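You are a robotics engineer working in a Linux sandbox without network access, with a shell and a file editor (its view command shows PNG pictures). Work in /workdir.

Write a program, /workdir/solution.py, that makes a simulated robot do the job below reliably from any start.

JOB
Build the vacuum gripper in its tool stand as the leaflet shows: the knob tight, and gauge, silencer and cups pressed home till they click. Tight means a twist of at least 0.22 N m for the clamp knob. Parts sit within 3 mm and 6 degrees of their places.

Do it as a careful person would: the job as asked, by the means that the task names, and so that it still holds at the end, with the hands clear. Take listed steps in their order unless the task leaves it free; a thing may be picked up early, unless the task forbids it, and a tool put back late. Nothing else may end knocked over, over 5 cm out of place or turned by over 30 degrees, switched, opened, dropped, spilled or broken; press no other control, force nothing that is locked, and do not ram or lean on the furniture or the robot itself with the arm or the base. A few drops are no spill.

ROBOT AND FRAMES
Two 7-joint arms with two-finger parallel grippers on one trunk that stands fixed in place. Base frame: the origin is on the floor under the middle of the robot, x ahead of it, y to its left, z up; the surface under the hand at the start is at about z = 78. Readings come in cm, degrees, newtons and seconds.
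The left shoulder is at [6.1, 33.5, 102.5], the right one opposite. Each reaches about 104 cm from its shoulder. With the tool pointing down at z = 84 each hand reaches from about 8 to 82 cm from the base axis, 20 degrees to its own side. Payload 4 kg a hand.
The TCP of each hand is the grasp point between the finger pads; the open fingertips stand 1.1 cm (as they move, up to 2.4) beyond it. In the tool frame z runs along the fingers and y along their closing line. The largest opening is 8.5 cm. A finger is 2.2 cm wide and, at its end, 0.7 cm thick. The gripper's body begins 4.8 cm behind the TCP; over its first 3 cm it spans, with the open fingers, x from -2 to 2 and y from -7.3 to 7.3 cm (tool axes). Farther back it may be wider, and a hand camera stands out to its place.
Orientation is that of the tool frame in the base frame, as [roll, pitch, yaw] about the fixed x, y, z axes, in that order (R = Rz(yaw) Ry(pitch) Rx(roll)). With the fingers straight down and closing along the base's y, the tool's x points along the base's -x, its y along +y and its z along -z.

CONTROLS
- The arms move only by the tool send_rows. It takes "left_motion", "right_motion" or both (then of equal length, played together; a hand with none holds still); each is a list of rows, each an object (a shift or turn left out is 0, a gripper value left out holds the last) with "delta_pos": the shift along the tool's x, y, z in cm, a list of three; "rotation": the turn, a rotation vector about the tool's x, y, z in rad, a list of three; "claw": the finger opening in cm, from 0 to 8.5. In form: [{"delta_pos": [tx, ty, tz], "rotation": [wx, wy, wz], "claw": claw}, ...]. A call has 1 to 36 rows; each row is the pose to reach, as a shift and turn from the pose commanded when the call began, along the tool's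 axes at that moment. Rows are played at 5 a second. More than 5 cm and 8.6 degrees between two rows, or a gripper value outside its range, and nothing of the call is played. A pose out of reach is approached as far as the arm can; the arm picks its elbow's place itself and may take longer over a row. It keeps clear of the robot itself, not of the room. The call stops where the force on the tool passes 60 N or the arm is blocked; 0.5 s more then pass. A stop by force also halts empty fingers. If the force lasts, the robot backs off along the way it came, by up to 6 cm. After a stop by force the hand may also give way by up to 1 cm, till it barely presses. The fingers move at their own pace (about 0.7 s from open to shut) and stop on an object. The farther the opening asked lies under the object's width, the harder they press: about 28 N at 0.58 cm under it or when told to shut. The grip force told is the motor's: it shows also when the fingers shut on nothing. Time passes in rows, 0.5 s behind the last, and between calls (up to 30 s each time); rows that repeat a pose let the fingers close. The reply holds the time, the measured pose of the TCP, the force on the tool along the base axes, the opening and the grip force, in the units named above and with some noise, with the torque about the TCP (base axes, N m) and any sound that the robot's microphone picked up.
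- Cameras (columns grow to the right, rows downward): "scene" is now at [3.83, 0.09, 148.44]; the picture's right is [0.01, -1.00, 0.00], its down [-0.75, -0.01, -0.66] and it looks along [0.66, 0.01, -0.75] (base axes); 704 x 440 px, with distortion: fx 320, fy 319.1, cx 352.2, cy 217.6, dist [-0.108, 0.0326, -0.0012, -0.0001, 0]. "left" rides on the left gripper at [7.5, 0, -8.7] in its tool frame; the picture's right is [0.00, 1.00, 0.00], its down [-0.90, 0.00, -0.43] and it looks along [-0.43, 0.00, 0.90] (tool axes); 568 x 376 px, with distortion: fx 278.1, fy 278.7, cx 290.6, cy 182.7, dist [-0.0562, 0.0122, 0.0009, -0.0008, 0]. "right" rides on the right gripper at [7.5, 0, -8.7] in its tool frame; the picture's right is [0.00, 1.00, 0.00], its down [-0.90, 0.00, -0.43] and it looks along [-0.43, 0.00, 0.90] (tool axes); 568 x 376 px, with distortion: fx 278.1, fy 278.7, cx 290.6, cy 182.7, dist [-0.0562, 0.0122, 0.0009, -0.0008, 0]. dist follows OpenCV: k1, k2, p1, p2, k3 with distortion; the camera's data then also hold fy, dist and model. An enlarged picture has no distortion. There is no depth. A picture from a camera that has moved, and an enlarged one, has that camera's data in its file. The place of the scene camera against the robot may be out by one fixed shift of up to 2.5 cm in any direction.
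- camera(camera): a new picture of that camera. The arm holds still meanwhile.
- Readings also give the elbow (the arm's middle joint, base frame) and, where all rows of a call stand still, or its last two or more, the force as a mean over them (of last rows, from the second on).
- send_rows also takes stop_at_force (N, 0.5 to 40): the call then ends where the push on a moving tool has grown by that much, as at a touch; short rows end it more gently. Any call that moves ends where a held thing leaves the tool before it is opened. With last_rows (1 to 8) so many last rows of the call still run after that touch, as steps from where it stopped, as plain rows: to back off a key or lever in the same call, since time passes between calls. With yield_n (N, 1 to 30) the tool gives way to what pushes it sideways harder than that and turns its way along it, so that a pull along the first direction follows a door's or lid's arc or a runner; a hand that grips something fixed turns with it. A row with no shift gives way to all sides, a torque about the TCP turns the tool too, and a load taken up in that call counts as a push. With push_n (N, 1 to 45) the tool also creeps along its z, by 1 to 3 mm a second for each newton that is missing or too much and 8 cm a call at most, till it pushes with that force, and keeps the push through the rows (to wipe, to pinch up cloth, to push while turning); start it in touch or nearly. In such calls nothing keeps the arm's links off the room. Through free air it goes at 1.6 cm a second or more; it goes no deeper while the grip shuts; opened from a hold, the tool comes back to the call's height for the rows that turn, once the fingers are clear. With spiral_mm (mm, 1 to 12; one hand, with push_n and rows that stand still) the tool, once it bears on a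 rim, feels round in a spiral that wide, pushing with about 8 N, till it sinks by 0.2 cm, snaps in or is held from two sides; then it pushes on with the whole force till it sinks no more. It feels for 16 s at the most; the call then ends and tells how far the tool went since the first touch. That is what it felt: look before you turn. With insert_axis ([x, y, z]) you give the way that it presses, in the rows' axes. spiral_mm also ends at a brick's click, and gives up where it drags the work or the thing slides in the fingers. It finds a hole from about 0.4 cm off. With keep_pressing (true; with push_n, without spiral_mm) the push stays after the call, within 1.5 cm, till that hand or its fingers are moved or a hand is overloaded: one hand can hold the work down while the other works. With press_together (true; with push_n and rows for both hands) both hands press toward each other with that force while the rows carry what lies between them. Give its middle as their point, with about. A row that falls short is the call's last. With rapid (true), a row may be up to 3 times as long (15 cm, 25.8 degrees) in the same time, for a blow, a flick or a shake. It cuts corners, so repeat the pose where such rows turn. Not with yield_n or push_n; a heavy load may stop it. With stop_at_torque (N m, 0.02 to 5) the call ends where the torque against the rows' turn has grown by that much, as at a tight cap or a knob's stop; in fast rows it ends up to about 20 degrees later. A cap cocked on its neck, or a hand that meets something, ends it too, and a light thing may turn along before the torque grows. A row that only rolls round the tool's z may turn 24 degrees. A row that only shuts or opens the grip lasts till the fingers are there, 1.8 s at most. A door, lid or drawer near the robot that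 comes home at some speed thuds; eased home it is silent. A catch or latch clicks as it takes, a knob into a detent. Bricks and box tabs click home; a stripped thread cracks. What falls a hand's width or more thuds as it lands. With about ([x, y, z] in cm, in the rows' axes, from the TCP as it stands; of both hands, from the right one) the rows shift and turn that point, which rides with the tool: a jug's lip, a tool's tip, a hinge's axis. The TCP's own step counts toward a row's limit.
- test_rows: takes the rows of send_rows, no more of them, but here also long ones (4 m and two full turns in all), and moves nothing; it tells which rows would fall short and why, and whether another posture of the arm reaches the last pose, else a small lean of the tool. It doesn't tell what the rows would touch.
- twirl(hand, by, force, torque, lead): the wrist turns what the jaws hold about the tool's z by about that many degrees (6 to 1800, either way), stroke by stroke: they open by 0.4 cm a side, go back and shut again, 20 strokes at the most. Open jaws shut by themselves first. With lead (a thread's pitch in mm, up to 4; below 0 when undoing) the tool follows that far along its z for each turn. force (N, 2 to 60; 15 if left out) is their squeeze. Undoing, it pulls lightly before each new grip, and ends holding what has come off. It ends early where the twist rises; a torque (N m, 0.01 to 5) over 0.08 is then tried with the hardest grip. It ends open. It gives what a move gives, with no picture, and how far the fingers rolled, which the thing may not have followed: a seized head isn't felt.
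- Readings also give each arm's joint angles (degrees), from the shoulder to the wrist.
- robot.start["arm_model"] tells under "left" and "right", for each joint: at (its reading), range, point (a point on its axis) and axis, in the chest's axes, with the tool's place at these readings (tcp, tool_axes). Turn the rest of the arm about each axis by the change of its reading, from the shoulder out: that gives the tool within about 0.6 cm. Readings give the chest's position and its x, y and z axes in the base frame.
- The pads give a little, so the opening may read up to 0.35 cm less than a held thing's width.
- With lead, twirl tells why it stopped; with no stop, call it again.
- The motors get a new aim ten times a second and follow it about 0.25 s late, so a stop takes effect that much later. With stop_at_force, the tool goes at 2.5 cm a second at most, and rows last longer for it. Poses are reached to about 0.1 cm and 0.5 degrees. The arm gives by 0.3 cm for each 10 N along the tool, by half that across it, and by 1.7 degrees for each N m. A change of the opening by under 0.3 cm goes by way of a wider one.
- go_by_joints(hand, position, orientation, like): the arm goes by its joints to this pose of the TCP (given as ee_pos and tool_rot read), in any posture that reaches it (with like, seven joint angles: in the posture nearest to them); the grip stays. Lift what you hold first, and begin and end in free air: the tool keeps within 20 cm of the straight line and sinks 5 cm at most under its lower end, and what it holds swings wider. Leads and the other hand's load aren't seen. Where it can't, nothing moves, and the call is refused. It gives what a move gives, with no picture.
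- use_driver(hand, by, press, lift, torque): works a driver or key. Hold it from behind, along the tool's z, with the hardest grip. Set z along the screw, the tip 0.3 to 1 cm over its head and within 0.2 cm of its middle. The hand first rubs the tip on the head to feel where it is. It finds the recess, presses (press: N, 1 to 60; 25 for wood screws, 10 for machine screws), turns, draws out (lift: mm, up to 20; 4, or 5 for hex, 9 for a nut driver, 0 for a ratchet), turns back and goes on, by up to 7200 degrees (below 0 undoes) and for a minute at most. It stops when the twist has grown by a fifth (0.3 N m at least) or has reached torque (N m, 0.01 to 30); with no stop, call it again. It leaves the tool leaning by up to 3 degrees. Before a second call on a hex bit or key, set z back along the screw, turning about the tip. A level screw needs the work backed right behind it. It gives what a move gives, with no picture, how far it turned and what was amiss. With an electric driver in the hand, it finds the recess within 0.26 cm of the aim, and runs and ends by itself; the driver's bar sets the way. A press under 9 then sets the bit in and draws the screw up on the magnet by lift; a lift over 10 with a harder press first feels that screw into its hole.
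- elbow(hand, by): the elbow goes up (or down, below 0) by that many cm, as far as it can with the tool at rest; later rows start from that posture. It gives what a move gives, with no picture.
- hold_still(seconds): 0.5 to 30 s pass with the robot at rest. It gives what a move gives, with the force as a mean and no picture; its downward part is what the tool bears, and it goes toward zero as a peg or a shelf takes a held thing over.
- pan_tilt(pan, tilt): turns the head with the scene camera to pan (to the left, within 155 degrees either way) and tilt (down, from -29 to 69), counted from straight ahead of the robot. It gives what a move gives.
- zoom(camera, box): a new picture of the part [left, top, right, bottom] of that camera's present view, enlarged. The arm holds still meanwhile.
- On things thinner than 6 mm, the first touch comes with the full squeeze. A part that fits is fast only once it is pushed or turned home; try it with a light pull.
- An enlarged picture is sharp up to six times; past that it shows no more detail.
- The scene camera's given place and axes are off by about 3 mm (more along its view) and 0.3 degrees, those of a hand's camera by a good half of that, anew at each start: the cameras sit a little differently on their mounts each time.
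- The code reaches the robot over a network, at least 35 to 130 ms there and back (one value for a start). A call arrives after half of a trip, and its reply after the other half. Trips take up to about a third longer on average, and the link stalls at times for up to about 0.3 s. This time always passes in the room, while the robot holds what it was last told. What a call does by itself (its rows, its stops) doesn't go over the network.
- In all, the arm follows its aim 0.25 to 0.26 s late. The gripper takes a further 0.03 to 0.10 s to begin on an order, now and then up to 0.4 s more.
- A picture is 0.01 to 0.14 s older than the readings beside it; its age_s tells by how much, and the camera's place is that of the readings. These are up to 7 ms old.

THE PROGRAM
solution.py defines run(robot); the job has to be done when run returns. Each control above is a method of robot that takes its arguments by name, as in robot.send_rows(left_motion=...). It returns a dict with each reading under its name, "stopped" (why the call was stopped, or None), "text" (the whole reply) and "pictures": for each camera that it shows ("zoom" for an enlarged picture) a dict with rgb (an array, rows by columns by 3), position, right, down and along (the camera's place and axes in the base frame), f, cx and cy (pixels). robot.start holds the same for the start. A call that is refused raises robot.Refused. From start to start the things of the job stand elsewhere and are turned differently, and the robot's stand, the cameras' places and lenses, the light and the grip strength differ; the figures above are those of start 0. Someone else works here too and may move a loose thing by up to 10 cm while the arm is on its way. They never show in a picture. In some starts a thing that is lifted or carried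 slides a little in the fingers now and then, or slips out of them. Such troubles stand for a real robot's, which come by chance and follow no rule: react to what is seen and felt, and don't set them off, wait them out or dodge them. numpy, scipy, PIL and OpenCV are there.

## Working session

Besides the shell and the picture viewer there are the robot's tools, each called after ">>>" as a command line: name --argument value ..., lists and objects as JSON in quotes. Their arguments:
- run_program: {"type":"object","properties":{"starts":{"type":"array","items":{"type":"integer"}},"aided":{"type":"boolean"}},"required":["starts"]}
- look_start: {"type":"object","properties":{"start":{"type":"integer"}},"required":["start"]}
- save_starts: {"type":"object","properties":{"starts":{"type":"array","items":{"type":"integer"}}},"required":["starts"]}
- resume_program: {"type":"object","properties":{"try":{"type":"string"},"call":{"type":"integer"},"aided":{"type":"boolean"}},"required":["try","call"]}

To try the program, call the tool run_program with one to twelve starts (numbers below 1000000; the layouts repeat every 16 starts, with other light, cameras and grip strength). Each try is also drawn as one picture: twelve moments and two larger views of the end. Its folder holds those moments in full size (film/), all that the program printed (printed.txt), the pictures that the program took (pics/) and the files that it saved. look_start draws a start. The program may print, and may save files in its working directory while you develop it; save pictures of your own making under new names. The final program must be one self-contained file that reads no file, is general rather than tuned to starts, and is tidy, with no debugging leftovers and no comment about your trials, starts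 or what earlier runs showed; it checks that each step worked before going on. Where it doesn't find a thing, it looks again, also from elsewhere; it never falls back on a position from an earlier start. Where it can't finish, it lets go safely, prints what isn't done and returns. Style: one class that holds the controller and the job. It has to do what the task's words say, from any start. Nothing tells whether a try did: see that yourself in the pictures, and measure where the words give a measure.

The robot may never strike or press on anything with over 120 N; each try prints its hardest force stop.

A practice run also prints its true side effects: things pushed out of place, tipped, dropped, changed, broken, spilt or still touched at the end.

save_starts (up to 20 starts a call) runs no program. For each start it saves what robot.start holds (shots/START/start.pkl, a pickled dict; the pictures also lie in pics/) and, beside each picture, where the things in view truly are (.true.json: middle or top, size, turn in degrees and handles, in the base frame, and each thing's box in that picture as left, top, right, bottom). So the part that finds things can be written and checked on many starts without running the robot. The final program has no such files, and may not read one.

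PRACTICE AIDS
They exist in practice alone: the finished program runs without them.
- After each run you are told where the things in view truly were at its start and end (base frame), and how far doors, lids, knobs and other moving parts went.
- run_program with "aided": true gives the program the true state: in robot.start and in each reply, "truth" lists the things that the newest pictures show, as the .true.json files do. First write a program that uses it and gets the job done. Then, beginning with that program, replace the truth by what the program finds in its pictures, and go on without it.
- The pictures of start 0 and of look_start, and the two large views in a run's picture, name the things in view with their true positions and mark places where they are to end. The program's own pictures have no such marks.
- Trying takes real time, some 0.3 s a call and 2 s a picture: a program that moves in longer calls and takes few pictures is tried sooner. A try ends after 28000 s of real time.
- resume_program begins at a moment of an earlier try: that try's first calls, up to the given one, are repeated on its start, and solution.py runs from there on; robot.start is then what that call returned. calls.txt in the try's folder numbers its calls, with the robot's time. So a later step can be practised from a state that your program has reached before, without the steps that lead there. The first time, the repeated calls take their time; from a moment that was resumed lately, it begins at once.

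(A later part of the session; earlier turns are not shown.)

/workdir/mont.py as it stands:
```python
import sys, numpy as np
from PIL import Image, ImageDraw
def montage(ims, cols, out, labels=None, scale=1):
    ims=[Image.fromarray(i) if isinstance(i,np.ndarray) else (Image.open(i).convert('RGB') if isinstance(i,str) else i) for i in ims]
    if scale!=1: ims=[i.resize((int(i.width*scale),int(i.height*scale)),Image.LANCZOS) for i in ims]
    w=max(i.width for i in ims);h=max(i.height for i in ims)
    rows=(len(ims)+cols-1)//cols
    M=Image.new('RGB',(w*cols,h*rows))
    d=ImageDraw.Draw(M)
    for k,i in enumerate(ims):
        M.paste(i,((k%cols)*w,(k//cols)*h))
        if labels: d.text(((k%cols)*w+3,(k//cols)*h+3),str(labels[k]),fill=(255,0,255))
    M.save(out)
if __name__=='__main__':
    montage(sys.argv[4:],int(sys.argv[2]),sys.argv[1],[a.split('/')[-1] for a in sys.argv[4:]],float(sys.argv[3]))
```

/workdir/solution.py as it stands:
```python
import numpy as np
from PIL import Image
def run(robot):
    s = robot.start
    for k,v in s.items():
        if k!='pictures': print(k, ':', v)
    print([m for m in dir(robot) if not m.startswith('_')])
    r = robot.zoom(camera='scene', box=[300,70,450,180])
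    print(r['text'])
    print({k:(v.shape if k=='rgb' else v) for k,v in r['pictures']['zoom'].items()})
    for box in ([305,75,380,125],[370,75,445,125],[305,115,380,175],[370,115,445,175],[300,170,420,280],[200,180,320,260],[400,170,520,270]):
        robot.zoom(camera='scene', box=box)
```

View /workdir/pics/m0.png

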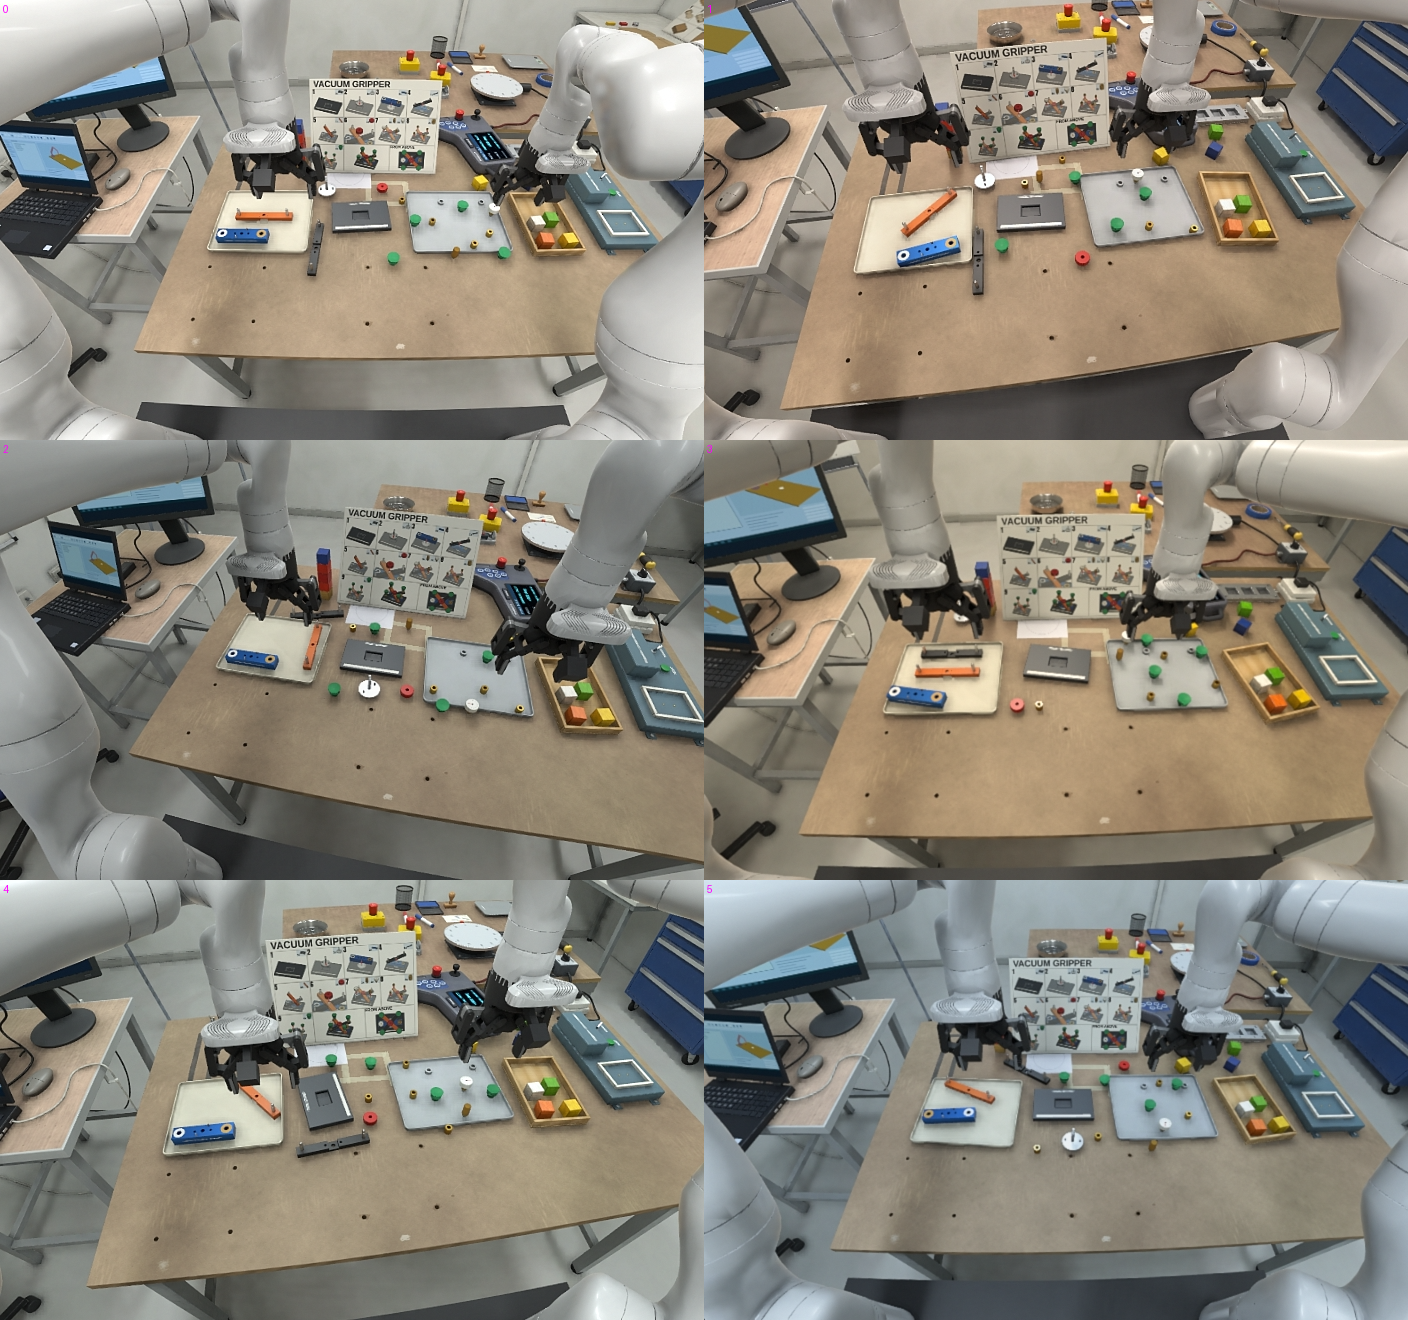

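View /workdir/pics/m1.png

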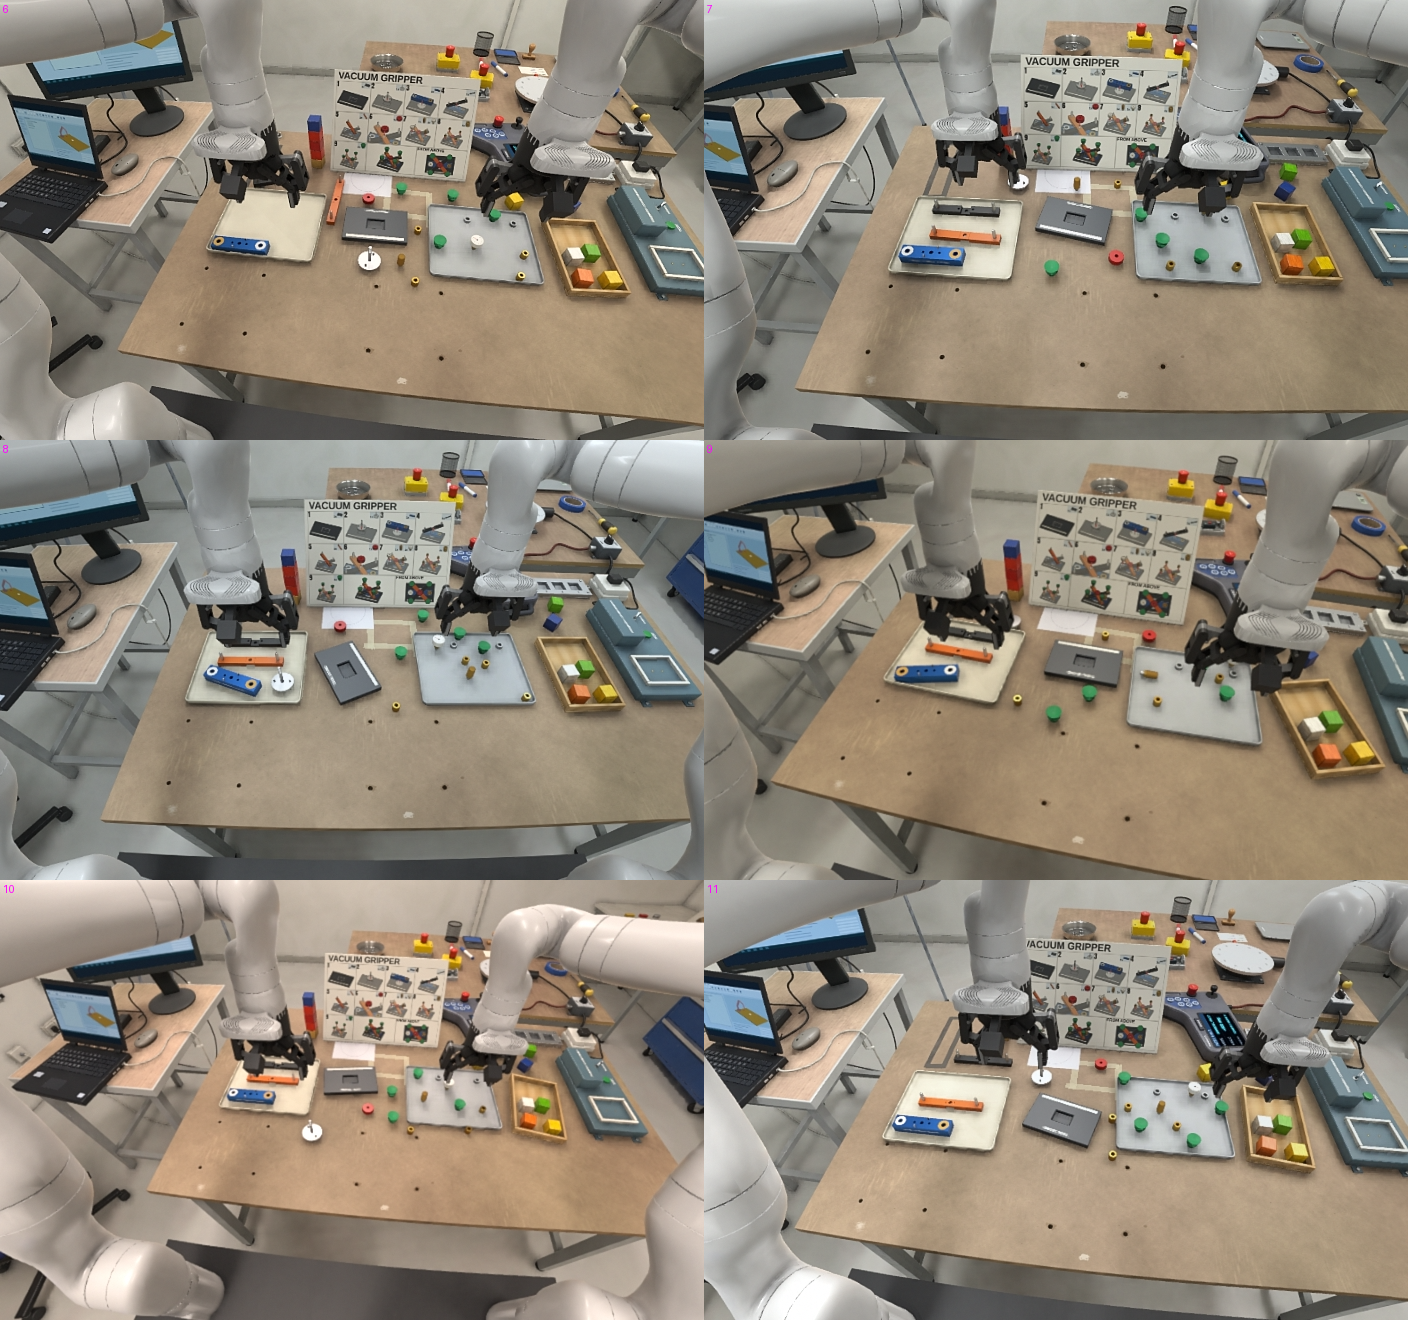

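View /workdir/pics/m2.png

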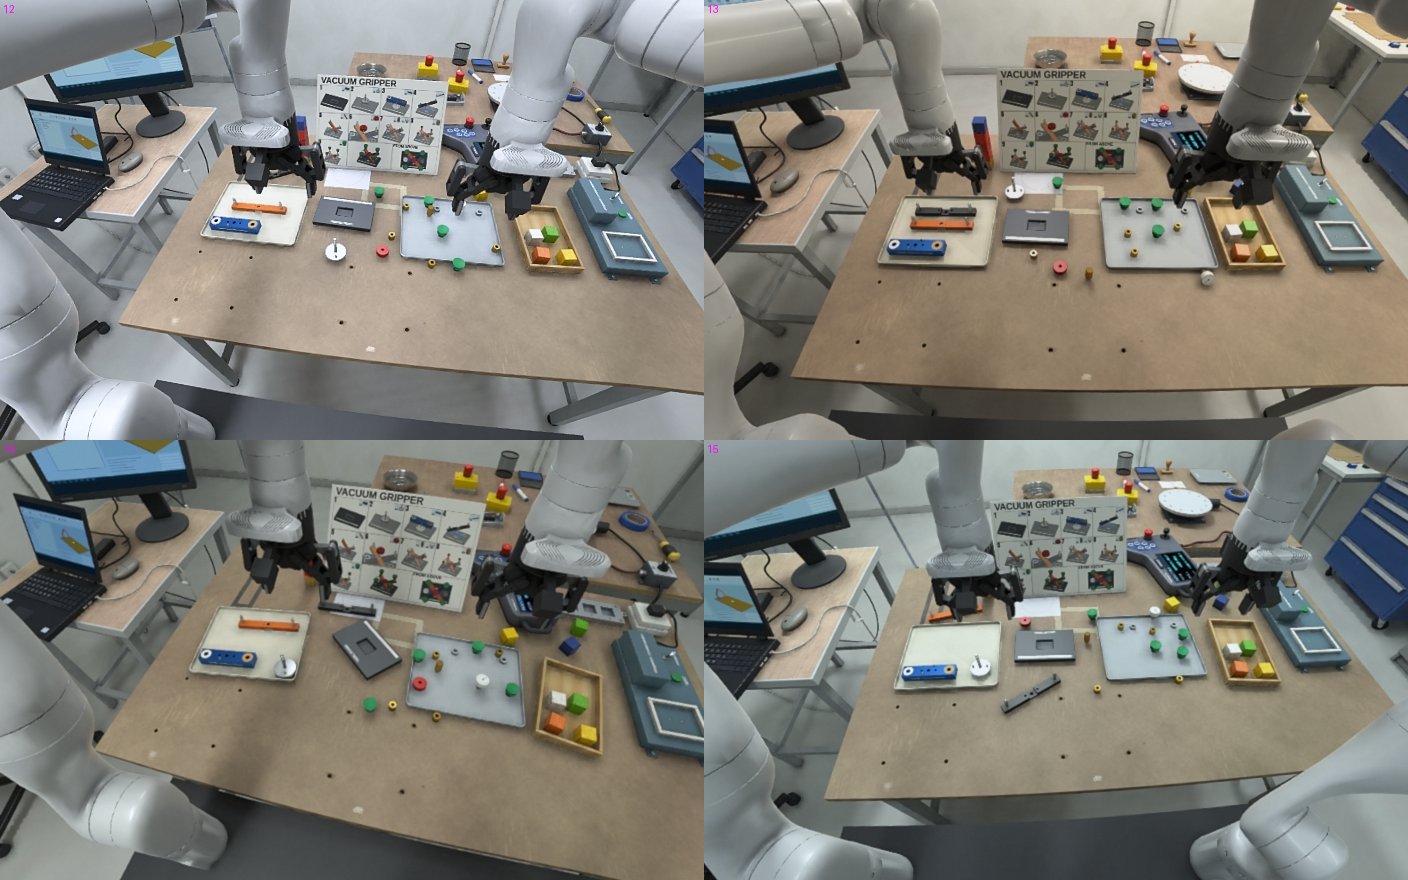

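```bash
cd /workdir; mkdir -p dev
cat > dev/base0.py <<'EOF'
import numpy as np, time, pickle
from scipy.spatial.transform import Rotation as Rot
class B:
    def __init__(s, robot):
        s.robot=robot; s.r=robot.start
    def pose(s,h):
        return np.array(s.r[h+'_ee_pos']), Rot.from_euler('xyz',s.r[h+'_tool_rot'],degrees=True).as_matrix()
    def call(s,name,**k):
        t=time.time()
        r=getattr(s.robot,name)(**k)
        if 'left_ee_pos' in r: s.r=r
        s.dt=time.time()-t
        return r
    def move(s,h,p,R=None,claw=None,step=4.0,ang=8.0,hold=1,**k):
        p0,R0=s.pose(h)
        if R is None: R=R0
        d=R0.T@(np.array(p)-p0); w=Rot.from_matrix(R0.T@R).as_rotvec()
        n=int(max(1,np.ceil(np.linalg.norm(d)/step),np.ceil(np.degrees(np.linalg.norm(w))/ang)))
        rows=[dict(delta_pos=list(d*i/n),rotation=list(w*i/n)) for i in list(range(1,n+1))+[n]*hold]
        if claw is not None:
            for q in rows: q['claw']=claw
        r=s.call('send_rows',**{h+'_motion':rows},**k)
        p1,R1=s.pose(h)
        print('move',h,np.round(p,2),'err',np.round(p1-p,2),np.round(np.degrees(Rot.from_matrix(R1@R.T).as_rotvec()),2),r['stopped'],'dt %.1f'%s.dt, 'F',r[h+'_contact_force'],'w',r[h+'_width'],r[h+'_gripper_force'])
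        return r
def down(yaw=0,pitch=0,roll=0):
    # yaw 0: camera toward the robot; pitch>0: fingers point away from the camera side
    return Rot.from_euler('z',yaw,degrees=True).as_matrix()@np.diag([1.,-1,-1])@np.diag([-1.,-1,1])@Rot.from_euler('yx',[-pitch,roll],degrees=True).as_matrix()
CAM=np.array([7.5,0,-8.7]); ALONG=np.array([-0.431,0,0.902])
def view(target,dist,R):
    return np.array(target)-R@(CAM+ALONG*dist)
def zbox(mag,c=(290.6,182.7)):
    return [c[0]-284/mag,c[1]-188/mag,c[0]+284/mag,c[1]+188/mag]
EOF
cat > dev/e1.py <<'EOF'
def run(robot):
    b=B(robot)
    print(down(0), b.pose('left')[1])
    R=down(0,-25)
    r=b.move('left',view([58.8,31.1,81],24,R),R)
    print(r['text']); print(list(r['pictures']), r.keys())
    r=b.call('camera',camera='left'); print(r['text'], b.dt, r.keys())
    r=b.call('zoom',camera='left',box=zbox(1.7)); print(r['text'], b.dt, {k:(v.shape if k=='rgb' else v) for k,v in r['pictures']['zoom'].items()})
    r=b.call('zoom',camera='left',box=[260,150,320,210]); print(r['text'], b.dt, {k:(v.shape if k=='rgb' else v) for k,v in r['pictures']['zoom'].items()})
    r=b.call('zoom',camera='left',box=[200,100,400,300]); print(r['text'], b.dt, {k:(v.shape if k=='rgb' else v) for k,v in r['pictures']['zoom'].items()})
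    r=b.call('zoom',camera='left',box=[0,0,568,376]); print(r['text'], b.dt, {k:(v.shape if k=='rgb' else v) for k,v in r['pictures']['zoom'].items()})
    r=b.call('hold_still',seconds=1); print(r['text'])
    r=b.call('test_rows',left_motion=[dict(delta_pos=[-60,0,0])]); print(r)
    r=b.call('test_rows',left_motion=[dict(delta_pos=[0,0,0],rotation=[0,0,1.5]),dict(rotation=[0,0,3.0])]); print(r)
    r=b.call('test_rows',left_motion=[dict(delta_pos=[0,0,0],rotation=[0,0,-1.5]),dict(rotation=[0,0,-3.0])]); print(r)
EOF
cat dev/base0.py dev/e1.py > solution.py
```

```text
(no output)
```

>>> run_program --starts '[0]'

```text
start 0: the program ran to its end; ended at 5 s after 10 calls; force stops 0; side effects: none; picture: runs/003_start0/film.png
truly, at the start (base frame, cm): tool stand middle [67.0, -2.2, 78.8], turned -86.0 degrees; tool flange middle [77.9, 8.4, 81.4], turned -88.0 degrees; ejector block middle [58.8, 31.1, 79.9], turned -90.0 degrees; black cross arm middle [55.5, 10.1, 80.1], turned -4.0 degrees; orange cross arm middle [66.6, 26.5, 80.5], turned -90.0 degrees; spacer sleeve middle [73.5, -15.1, 78.9], turned 43.0 degrees; spacer sleeve middle [64.6, -23.1, 79.3], turned -20.0 degrees; spacer sleeve middle [56.3, -33.6, 79.3], turned -44.0 degrees; spacer sleeve middle [60.3, -39.1, 79.3], turned -24.0 degrees; clamp knob middle [79.0, -9.3, 78.9], turned 74.0 degrees; vacuum gauge middle [67.9, -41.8, 80.4], turned -14.0 degrees; bronze silencer middle [52.9, -27.4, 80.1], turned -94.0 degrees; suction cup middle [51.3, -10.6, 79.3], turned 97.0 degrees; suction cup middle [64.3, -17.9, 79.7], turned -109.0 degrees; suction cup middle [70.1, -33.1, 79.7], turned 115.0 degrees; suction cup middle [52.9, -40.9, 79.5], turned -136.0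 degrees
truly, at the end (base frame, cm): tool stand middle [67.0, -2.2, 78.8], turned -86.0 degrees; tool flange middle [77.9, 8.4, 81.4], turned -88.0 degrees; ejector block middle [58.8, 31.1, 79.9], turned -90.0 degrees; black cross arm middle [55.5, 10.1, 80.1], turned -4.0 degrees; orange cross arm middle [66.6, 26.5, 80.5], turned -90.0 degrees; spacer sleeve middle [73.5, -15.1, 78.9], turned 43.0 degrees; spacer sleeve middle [64.6, -23.1, 79.3], turned -20.0 degrees; spacer sleeve middle [56.3, -33.6, 79.3], turned -44.0 degrees; spacer sleeve middle [60.3, -39.1, 79.3], turned -24.0 degrees; clamp knob middle [79.0, -9.3, 78.9], turned 74.0 degrees; vacuum gauge middle [67.9, -41.8, 80.4], turned -14.0 degrees; bronze silencer middle [52.9, -27.4, 80.1], turned -94.0 degrees; suction cup middle [51.3, -10.6, 79.3], turned 97.0 degrees; suction cup middle [64.3, -17.9, 79.7], turned -109.0 degrees; suction cup middle [70.1, -33.1, 79.7], turned 115.0 degrees; suction cup middle [52.9, -40.9, 79.5], turned -136.0 degrees
1.    , -0.0023]), 'down': array([0.9999, 0.002 , 0.011 ]), 'along': array([ 0.011 , -0.0023, -0.9999]), 'f': 1746.9, 'cx': 287.7, 'cy': 205.2, 'age_s': 0.026, 'rgb': (377, 568, 3)}
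1.86 times; it has an f, cx and cy of its own 0.8906984329223633 {'position': array([ 58.34,  31.27, 105.15]), 'right': array([-0.002 ,  1.    , -0.0023]), 'down': array([0.9999, 0.002 , 0.0111]), 'along': array([ 0.0111, -0.0023, -0.9999]), 'f': 516.1, 'cx': 265.6, 'cy': 155.4, 'age_s': 0.039, 'rgb': (377, 568, 3)}
0.94 times; it has an f, cx and cy of its own 0.758021354675293 {'position': array([ 58.34,  31.27, 105.16]), 'right': array([-0.002 ,  1.    , -0.0023]), 'down': array([0.9999, 0.002 , 0.0111]), 'along': array([ 0.0111, -0.0023, -0.9999]), 'f': 261.1, 'cx': 289.8, 'cy': 183.5, 'age_s': 0.033, 'rgb': (377, 568, 3)}
clock: 4.5
left_ee_pos: [61.58, 31.37, 93.99]
left_tool_rot: [-179.8, -24.9, -179.9]
left_contact_force: [0.2, 0.5, 0.2]
left_mean force: [0.0, -0.07, 0.07]
left_moment: [-0.03, 0.02, -0.01]
left_width: 8.5
left_gripper_force: 0.0
left_joint angles: [-2.3, 63.1, -16.9, 27.6, 12.3, 115.1, 173.9]
left_elbow: [43.41, 35.06, 121.68]
right_ee_pos: [51.54, -35.71, 102.03]
right_tool_rot: [-180.0, 0.1, 180.0]
right_contact_force: [-0.3, 0.8, 0.2]
right_mean force: [-0.07, 0.02, 0.07]
right_moment: [-0.01, -0.01, 0.03]
right_width: 8.54
right_gripper_force: 0.0
right_joint angles: [29.7, 26.5, 51.5, 85.9, -21.0, 77.6, -156.7]
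right_elbow: [23.05, -24.25, 139.96]
chest position: [0.01, -0.01, 102.45]
chest axes: [[1.0, 0.0, 0.0], [0.0, 1.0, 0.0], [0.0, 0.0, 1.0]]
head pan, tilt: [0.6, 49.0]
{'stopped': None, 'text': 'left hand would fall short: row 1 (row 1: joint 6, 7 at its end (1 is at the shoulder); short by 58.8 cm and 0.0 degrees; no clear posture reaches the last pose from here)', 'left hand would fall short': 'row 1 (row 1: joint 6, 7 at its end (1 is at the shoulder); short by 58.8 cm and 0.0 degrees; no clear posture reaches the last pose from here)', 'pictures': {}}
{'stopped': None, 'text': 'left hand would fall short: row 1, 2 (row 1: joint 6, 7 at its end (1 is at the shoulder); short by 0.2 cm and 77.0 degrees; another posture of the arm reaches the last pose)', 'left hand would fall short': 'row 1, 2 (row 1: joint 6, 7 at its end (1 is at the shoulder); short by 0.2 cm and 77.0 degrees; another posture of the arm reaches the last pose)', 'pictures': {}}
{'stopped': None, 'text': 'every row is in reach', 'every row is in reach': '', 'pictures': {}}
```

```bash
cd /workdir; cut -c1-420 runs/003_start0/printed.txt | head -48; ls runs/003_start0/pics; cat runs/003_start0/calls.txt
```

```text
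[[-1.  0.  0.]
 [ 0.  1.  0.]
 [ 0.  0. -1.]] [[-1.00000000e+00  1.22464680e-16 -1.49975978e-32]
 [ 1.22464680e-16  1.00000000e+00 -1.22464680e-16]
 [ 0.00000000e+00 -1.22464680e-16 -1.00000000e+00]]
move left [61.69 31.1  93.94] err [-0.1   0.29  0.04] [-0.18 -0.1   0.18] None dt 3.4 F [0.8, -0.2, -0.3] w 8.5 0.1
clock: 2.6
left_ee_pos: [61.59, 31.39, 93.98]
left_tool_rot: [-179.8, -24.9, -179.9]
left_contact_force: [0.8, -0.2, -0.3]
left_moment: [-0.01, -0.04, -0.01]
left_width: 8.5
left_gripper_force: 0.1
left_joint angles: [-2.3, 63.1, -16.9, 27.5, 12.3, 115.2, 173.9]
left_elbow: [43.41, 35.06, 121.68]
right_ee_pos: [51.55, -35.71, 102.03]
right_tool_rot: [-180.0, 0.1, 180.0]
right_contact_force: [0.1, 1.1, 0.6]
right_moment: [0.01, -0.01, -0.01]
right_width: 8.54
right_gripper_force: 0.1
right_joint angles: [29.7, 26.5, 51.5, 85.9, -21.0, 77.6, -156.7]
right_elbow: [23.05, -24.25, 139.96]
left joints allow a turn about the tool's z of: [0.0, -360.0]
chest position: [0.01, -0.01, 102.45]
chest axes: [[1.0, 0.0, 0.0], [0.0, 1.0, 0.0], [0.0, 0.0, 1.0]]
head pan, tilt: [0.6, 49.0]
[] dict_keys(['stopped', 'text', 'clock', 'left_ee_pos', 'left_tool_rot', 'left_contact_force', 'left_moment', 'left_width', 'left_gripper_force', 'left_joint angles', 'left_elbow', 'right_ee_pos', 'right_tool_rot', 'right_contact_force', 'right_moment', 'right_width', 'right_gripper_force', 'right_joint angles', 'right_elbow', "left joints allow a turn about the tool's z of", 'chest position', 'chest axes', 'head pa
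taken 1.0932002067565918 dict_keys(['stopped', 'text', 'taken', 'pictures'])
1.65 times; it has an f, cx and cy of its own 0.9339525699615479 {'position': array([ 58.35,  31.28, 105.15]), 'right': array([-0.002 ,  1.    , -0.0024]), 'down': array([0.9999, 0.0021, 0.011 ]), 'along': array([ 0.011 , -0.0023, -0.9999]), 'f': 459.4, 'cx': 283.4, 'cy': 188.6, 'age_s': 0.045, 'rgb': (377, 568, 3)}
6.28 times; it has an f, cx and cy of its own 0.824138879776001 {'position': array([ 58.35,  31.28, 105.15]), 'right': array([-0.002 ,  1.    , -0.0023]), 'down': array([0.9999, 0.002 , 0.011 ]), 'along': array([ 0.011 , -0.0023, -0.9999]), 'f': 1746.9, 'cx': 287.7, 'cy': 205.2, 'age_s': 0.026, 'rgb': (377, 568, 3)}
1.86 times; it has an f, cx and cy of its own 0.8906984329223633 {'position': array([ 58.34,  31.27, 105.15]), 'right': array([-0.002 ,  1.    , -0.0023]), 'down': array([0.9999, 0.002 , 0.0111]), 'along': array([ 0.0111, -0.0023, -0.9999]), 'f': 516.1, 'cx': 265.6, 'cy': 155.4, 'age_s': 0.039, 'rgb': (377, 568, 3)}
0.94 times; it has an f, cx and cy of its own 0.758021354675293 {'position': array([ 58.34,  31.27, 105.16]), 'right': array([-0.002 ,  1.    , -0.0023]), 'down': array([0.9999, 0.002 , 0.0111]), 'along': array([ 0.0111, -0.0023, -0.9999]), 'f': 261.1, 'cx': 289.8, 'cy': 183.5, 'age_s': 0.033, 'rgb': (377, 568, 3)}
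clock: 4.5
left_ee_pos: [61.58, 31.37, 93.99]
left_tool_rot: [-179.8, -24.9, -179.9]
left_contact_force: [0.2, 0.5, 0.2]
left_mean force: [0.0, -0.07, 0.07]
left_moment: [-0.03, 0.02, -0.01]
left_width: 8.5
left_gripper_force: 0.0
left_joint angles: [-2.3, 63.1, -16.9, 27.6, 12.3, 115.1, 173.9]
left_elbow: [43.41, 35.06, 121.68]
right_ee_pos: [51.54, -35.71, 102.03]
right_tool_rot: [-180.0, 0.1, 180.0]
right_contact_force: [-0.3, 0.8, 0.2]
right_mean force: [-0.07, 0.02, 0.07]
right_moment: [-0.01, -0.01, 0.03]
000_left.json
000_left.png
000_right.json
000_right.png
000_scene.json
000_scene.png
002_left.json
002_left.png
003_zoom.json
003_zoom.png
004_zoom.json
004_zoom.png
005_zoom.json
005_zoom.png
006_zoom.json
006_zoom.png
1 2.6 s send_rows
2 2.7 s camera
3 2.7 s zoom
4 2.8 s zoom
5 2.9 s zoom
6 2.9 s zoom
7 4.5 s hold_still
8 4.6 s test_rows
9 4.6 s test_rows
10 4.7 s test_rows
```

```bash
cd /workdir; python3 mont.py pics/m.png 2 1 runs/003_start0/pics/002_left.png runs/003_start0/pics/00[345]_zoom.png
```

```text
(no output)
```

View /workdir/pics/m.png

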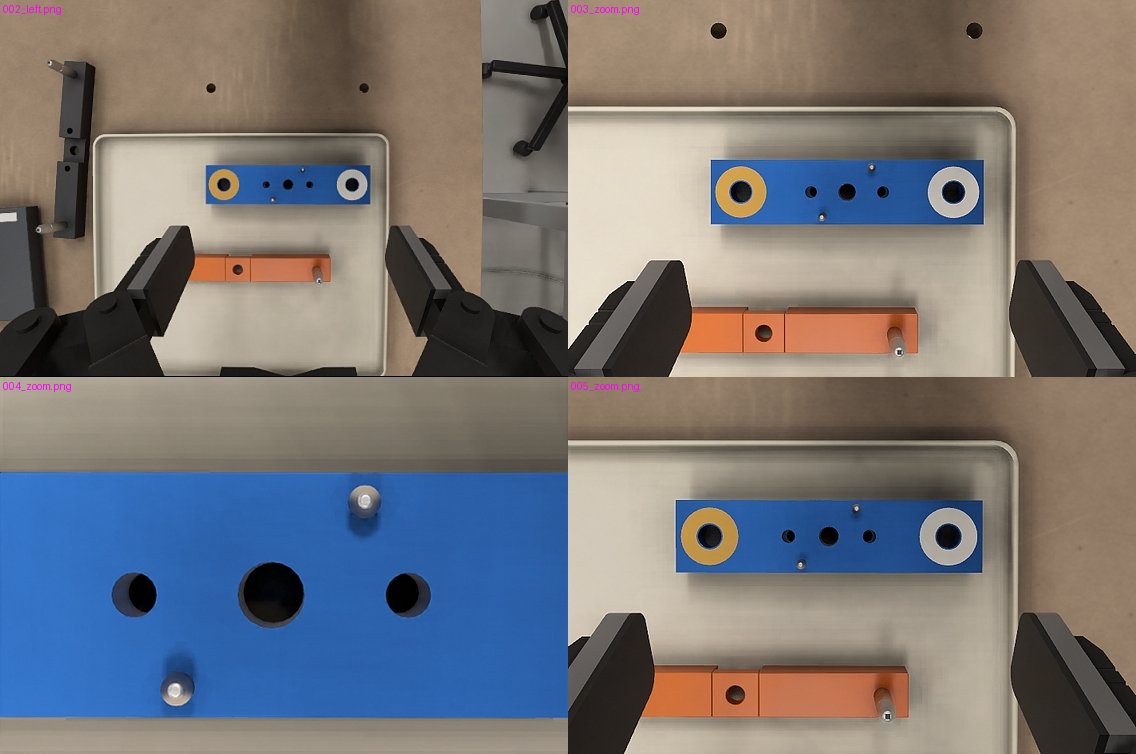

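```bash
cd /workdir
cat > dev/e2.py <<'EOF'
def run(robot):
    b=B(robot)
    T={}
    for t in robot.start['truth']: T.setdefault(t['name'].split()[-1] if 'arm' not in t['name'] else t['name'].split()[0],[]).append(t)
    shots=[]
    def shoot(h,name,tgt,dist,R,mags):
        p=view(tgt,dist,R)
        b.move(h,p,R); b.move(h,p,R)
        for m in mags:
            r=b.call('zoom',camera=h,box=zbox(m))
            shots.append(dict(name=name,hand=h,pic=r['pictures']['zoom'],r={k:v for k,v in b.r.items() if k!='pictures'}))
    def near(n,xy): return min((np.array(t['centre']) for t in T[n]),key=lambda c:np.hypot(*(c[:2]-xy)))
    b.move('left',[40,35,108],down(20))
    for n,xy,m in (('sleeve',(46,-8),6),('silencer',(51,-4),5),('cup',(58,-14),5),('gauge',(58,-23),5)):
        c=near(n,xy)
        shoot('right',n+'_side',c,24,down(10,42),[m])
        shoot('right',n+'_mid',c,22,down(10,10),[m])
        shoot('right',n+'_top',c,22,down(10,-22),[m])
    b.move('right',[40,-35,108],down(0))
    for n,xy,m in (('flange',(51,3),3.5),('stand',(62,2),2.0),('knob',(72,5),6),('block',(51,36),2.2)):
        c=near(n,xy)
        if n in('flange','block'): shoot('left',n+'_side',c,26,down(10,45),[m,6])
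        else: shoot('left',n+'_side',c,26,down(10,25),[m,6])
        shoot('left',n+'_mid',c,24,down(10,10),[m,6])
        if n!='knob': shoot('left',n+'_top',c,24,down(10,-20),[m,6])
    pickle.dump(shots,open('shots.pkl','wb'))
EOF
cat dev/base0.py dev/e2.py > solution.py
```

```text
(no output)
```

>>> run_program --starts '[6]' --aided true

```text
start 6: the program ran to its end; ended at 78 s after 82 calls; force stops 0; side effects: none; picture: runs/004_start6/film.png
truly, at the start (base frame, cm): tool stand middle [62.9, 2.7, 78.8], turned -89.0 degrees; tool flange middle [51.1, 3.3, 81.4], turned -24.0 degrees; ejector block middle [51.1, 36.4, 79.9], turned 90.0 degrees; black cross arm middle [77.9, 32.8, 80.1], turned 110.0 degrees; orange cross arm middle [70.8, 14.7, 80.1], turned -1.0 degrees; spacer sleeve middle [46.6, -8.0, 78.9], turned 180.0 degrees; spacer sleeve middle [62.5, -8.6, 78.9], turned 72.0 degrees; spacer sleeve middle [57.3, -35.9, 79.3], turned -44.0 degrees; spacer sleeve middle [50.5, -33.6, 79.3], turned -40.0 degrees; clamp knob middle [72.3, 5.5, 78.9], turned 89.0 degrees; vacuum gauge middle [58.4, -23.1, 80.4], turned 96.0 degrees; bronze silencer middle [51.4, -4.3, 80.1], turned -123.0 degrees; suction cup middle [76.2, -18.6, 79.3], turned -43.0 degrees; suction cup middle [77.1, -3.7, 79.3], turned 159.0 degrees; suction cup middle [58.3, -14.0, 79.7], turned -71.0 degrees; suction cup middle [69.3, -29.6, 79.7], turned -30.0 degrees
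truly, at the end (base frame, cm): tool stand middle [62.9, 2.7, 78.8], turned -89.0 degrees; tool flange middle [51.1, 3.3, 81.4], turned -24.0 degrees; ejector block middle [51.1, 36.4, 79.9], turned 90.0 degrees; black cross arm middle [77.9, 32.8, 80.1], turned 110.0 degrees; orange cross arm middle [70.8, 14.7, 80.1], turned -1.0 degrees; spacer sleeve middle [46.6, -8.0, 78.9], turned 180.0 degrees; spacer sleeve middle [62.5, -8.6, 78.9], turned 72.0 degrees; spacer sleeve middle [57.3, -35.9, 79.3], turned -44.0 degrees; spacer sleeve middle [50.5, -33.6, 79.3], turned -40.0 degrees; clamp knob middle [72.3, 5.5, 78.9], turned 89.0 degrees; vacuum gauge middle [58.4, -23.1, 80.4], turned 96.0 degrees; bronze silencer middle [51.4, -4.3, 80.1], turned -123.0 degrees; suction cup middle [76.2, -18.6, 79.3], turned -43.0 degrees; suction cup middle [77.1, -3.7, 79.3], turned 159.0 degrees; suction cup middle [58.3, -14.0, 79.7], turned -71.0 degrees; suction cup middle [69.3, -29.6, 79.7], turned -30.0 degrees
-0.05  0.17] [0.05 0.11 0.17] None dt 3.9 F [-1.0, 0.1, 0.0] w 8.52 0.1
move left [38.25  1.03 89.21] err [ 0.1  -0.01 -0.06] [0.03 0.21 0.17] None dt 1.2 F [1.3, -0.8, 0.8] w 8.52 0.0
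move left [46.13  2.42 93.66] err [-0.14 -0.03 -0.03] [-0.03 -0.41 -0.22] None dt 2.1 F [0.0, 0.2, -0.3] w 8.52 0.0
move left [46.13  2.42 93.66] err [ 0.01 -0.02 -0.02] [-0.02  0.1   0.3 ] None dt 0.9 F [-0.2, 0.0, -0.2] w 8.52 0.0
move left [52.83  3.6  94.54] err [0.14 0.05 0.01] [ 0.  -0.   0.1] None dt 2.1 F [-0.3, 0.1, -0.7] w 8.52 0.0
move left [52.83  3.6  94.54] err [-0.02  0.04 -0.01] [ 0.02 -0.1   0.1 ] None dt 1.4 F [0.2, 0.9, -0.2] w 8.52 0.1
move left [53.45  1.03 90.6 ] err [-0.07 -0.08 -0.02] [ 0.13  0.33 -0.12] None dt 1.8 F [0.5, 0.9, 0.8] w 8.52 0.0
move left [53.45  1.03 90.6 ] err [-0.04  0.04 -0.01] [ 0.12 -0.18 -0.16] None dt 1.2 F [-0.9, 0.2, -0.9] w 8.52 0.0
move left [57.93  1.82 91.06] err [ 0.13  0.06 -0.03] [-0.17  0.38 -0.02] None dt 1.4 F [0.2, -0.6, -0.3] w 8.52 0.1
move left [57.93  1.82 91.06] err [ 0.    0.03 -0.02] [-0.08 -0.12 -0.02] None dt 1.4 F [-0.1, -0.3, 0.4] w 8.52 0.0
move left [64.63  3.   91.94] err [-1.33 -0.28 -0.12] [ 1.21 -6.29 -0.03] None dt 2.0 F [0.9, 0.7, 0.4] w 8.52 0.1
move left [64.63  3.   91.94] err [-1.24 -0.22 -0.15] [ 1.15 -5.99 -0.03] None dt 1.3 F [0.8, -0.3, -0.7] w 8.52 0.0
move left [62.85  3.83 90.7 ] err [-0.1  -0.03 -0.03] [-0.23  0.26  0.32] None dt 3.5 F [-0.6, 0.2, -0.6] w 8.52 0.1
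move left [62.85  3.83 90.7 ] err [-0.02 -0.05 -0.  ] [-0.14 -0.23 -0.18] None dt 1.8 F [0.5, -0.1, 0.7] w 8.52 0.0
move left [67.33  4.62 91.16] err [ 0.03 -0.   -0.03] [ 0.16  0.23 -0.07] None dt 1.7 F [0.8, 0.9, -0.7] w 8.52 0.0
move left [67.33  4.62 91.16] err [0.01 0.05 0.07] [ 0.18  0.13 -0.07] None dt 1.2 F [0.6, 1.0, 0.3] w 8.52 0.1
move left [38.25 34.13 87.71] err [ 5.97 -6.01  0.49] [-1.31  6.98 -0.07] None dt 6.3 F [0.4, 0.5, 0.5] w 8.52 0.2
move left [38.25 34.13 87.71] err [ 5.97 -5.89  0.61] [-1.31  6.98 -0.07] None dt 0.9 F [0.2, -0.4, -0.7] w 8.52 0.0
move left [46.13 35.52 92.16] err [-0.04 -0.03 -0.12] [0.18 0.13 0.23] None dt 1.6 F [0.5, -0.4, 0.5] w 8.52 0.1
move left [46.13 35.52 92.16] err [ 0.04 -0.    0.05] [-0.21  0.06  0.27] None dt 0.7 F [-0.3, -0.7, 0.8] w 8.52 0.1
move left [52.83 36.7  93.04] err [-0.06 -0.03 -0.05] [-0.09 -0.02 -0.37] None dt 1.3 F [-0.3, -0.1, -0.6] w 8.52 0.1
move left [52.83 36.7  93.04] err [-0.06 -0.03 -0.03] [ 0.48 -0.02  0.13] None dt 1.1 F [0.5, -0.1, 0.4] w 8.52 0.0
```

```bash
cd /workdir; head -26 runs/004_start6/printed.txt | cut -c1-120; ls runs/004_start6; python3 - <<'EOF'
import pickle
from mont import montage
S=pickle.load(open('runs/004_start6/shots.pkl','rb'))
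montage([s['pic']['rgb'] for s in S[:12]],3,'pics/m0.png',[s['name'] for s in S[:12]])
montage([s['pic']['rgb'] for s in S[12:24]],3,'pics/m1.png',[s['name'] for s in S[12:24]])
montage([s['pic']['rgb'] for s in S[24:]],3,'pics/m2.png',[s['name'] for s in S[24:]])
EOF
```

```text
move left [ 40  35 108] err [ 0.    0.12 -0.11] [-0.15 -0.16 -0.2 ] None dt 2.5 F [1.3, -0.1, 0.0] w 8.52 0.0
move right [35.99 -9.87 86.62] err [ 0.09 -0.27  0.84] [-0.11  1.5  -0.27] None dt 5.3 F [0.2, 0.3, -0.9] w 8.5 0.0
move right [35.99 -9.87 86.62] err [ 0.16 -0.24  0.8 ] [-0.16  1.39 -0.33] None dt 1.1 F [-0.1, -0.9, 0.5] w 8.5 0.0
move right [42.77 -8.67 89.53] err [ 0.08  0.08 -0.07] [-0.18 -0.13  0.07] None dt 1.3 F [0.5, 0.1, 0.5] w 8.5 0.1
move right [42.77 -8.67 89.53] err [-0.02 -0.04  0.02] [ 0.33 -0.15  0.05] None dt 0.8 F [-0.2, -0.6, -0.2] w 8.5 0.1
move right [48.9  -7.59 89.98] err [ 0.04 -0.16  0.02] [-0.42  0.23 -0.25] None dt 1.7 F [-0.3, 0.3, 0.5] w 8.5 0.1
move right [48.9  -7.59 89.98] err [ 0.02  0.07 -0.01] [ 0.13 -0.18  0.06] None dt 1.1 F [0.4, -0.3, -0.1] w 8.5 0.0
move right [40.79 -6.17 87.82] err [-0.15 -0.05  0.03] [ 0.46 -0.02  0.1 ] None dt 2.9 F [0.5, 0.6, -0.2] w 8.5 0.1
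move right [40.79 -6.17 87.82] err [-0.02 -0.03 -0.15] [-0.15 -0.03  0.07] None dt 1.4 F [0.3, -0.7, 0.5] w 8.5 0.1
move right [47.57 -4.97 90.73] err [-0.04  0.24 -0.06] [ 0.02 -0.1  -0.  ] None dt 2.9 F [0.0, 0.6, -0.1] w 8.5 0.1
move right [47.57 -4.97 90.73] err [ 0.11 -0.09  0.04] [-0.07  0.39 -0.  ] None dt 1.5 F [0.6, 0.0, -0.4] w 8.5 0.0
move right [53.7  -3.89 91.18] err [ 0.04 -0.02  0.12] [-0.02  0.1  -0.  ] None dt 2.7 F [0.0, 0.8, -0.4] w 8.5 0.0
move right [53.7  -3.89 91.18] err [ 0.05 -0.02 -0.04] [-0.09 -0.02  0.04] None dt 0.9 F [0.6, -0.1, -0.4] w 8.5 0.1
move right [ 47.69 -15.87  87.42] err [-0.15 -0.01  0.06] [ 0.25 -0.16  0.  ] None dt 1.9 F [0.5, 0.4, 0.9] w 8.5 0.2
move right [ 47.69 -15.87  87.42] err [0.03 0.01 0.03] [-0.26 -0.25 -0.07] None dt 1.2 F [-0.1, 0.2, -0.6] w 8.5 0.2
move right [ 54.47 -14.67  90.33] err [ 0.08 -0.12 -0.16] [ 0.13  0.43 -0.07] None dt 1.5 F [0.5, 0.3, -0.4] w 8.5 0.0
move right [ 54.47 -14.67  90.33] err [-0.05  0.07  0.09] [ 0.13 -0.18 -0.18] None dt 0.6 F [-0.2, 0.2, 0.4] w 8.5 0.0
move right [ 60.6  -13.59  90.78] err [ 0.06 -0.04 -0.06] [ 0.02 -0.1   0.1 ] None dt 1.6 F [-0.4, 0.4, 0.3] w 8.5 0.0
move right [ 60.6  -13.59  90.78] err [-0.03  0.01  0.1 ] [-0.06 -0.21  0.04] None dt 1.7 F [0.1, -0.4, -0.3] w 8.5 0.0
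move right [ 47.79 -24.97  88.12] err [-0.09  0.12 -0.04] [-0.09  0.49  0.  ] None dt 2.7 F [-0.1, -0.3, -0.6] w 8.5 0.1
move right [ 47.79 -24.97  88.12] err [ 0.03 -0.06  0.06] [-0.07 -0.01 -0.07] None dt 0.9 F [0.0, -0.2, 0.8] w 8.5 0.0
move right [ 54.57 -23.77  91.03] err [-0.07  0.12 -0.02] [-0.16 -0.23  0.06] None dt 2.0 F [0.8, -0.2, -0.3] w 8.5 0.1
move right [ 54.57 -23.77  91.03] err [ 0.09 -0.1   0.01] [-0.14 -0.33  0.06] None dt 0.9 F [1.1, -0.4, -0.3] w 8.5 0.0
move right [ 60.7  -22.69  91.48] err [-0.16  0.06 -0.08] [ 0.22  0.34 -0.31] None dt 2.1 F [1.2, 0.0, -0.3] w 8.5 0.1
move right [ 60.7  -22.69  91.48] err [ 0.03 -0.01  0.  ] [ 0.2  -0.07  0.23] None dt 1.0 F [0.5, 0.6, -1.2] w 8.5 0.1
move right [ 40 -35 108] err [-0.19 -0.08  0.1 ] [-0.4  0.1  0. ] None dt 3.3 F [0.1, 0.1, -0.5] w 8.5 0.1
calls.txt
film
film.png
pics
printed.txt
shots.pkl
solution.py
```

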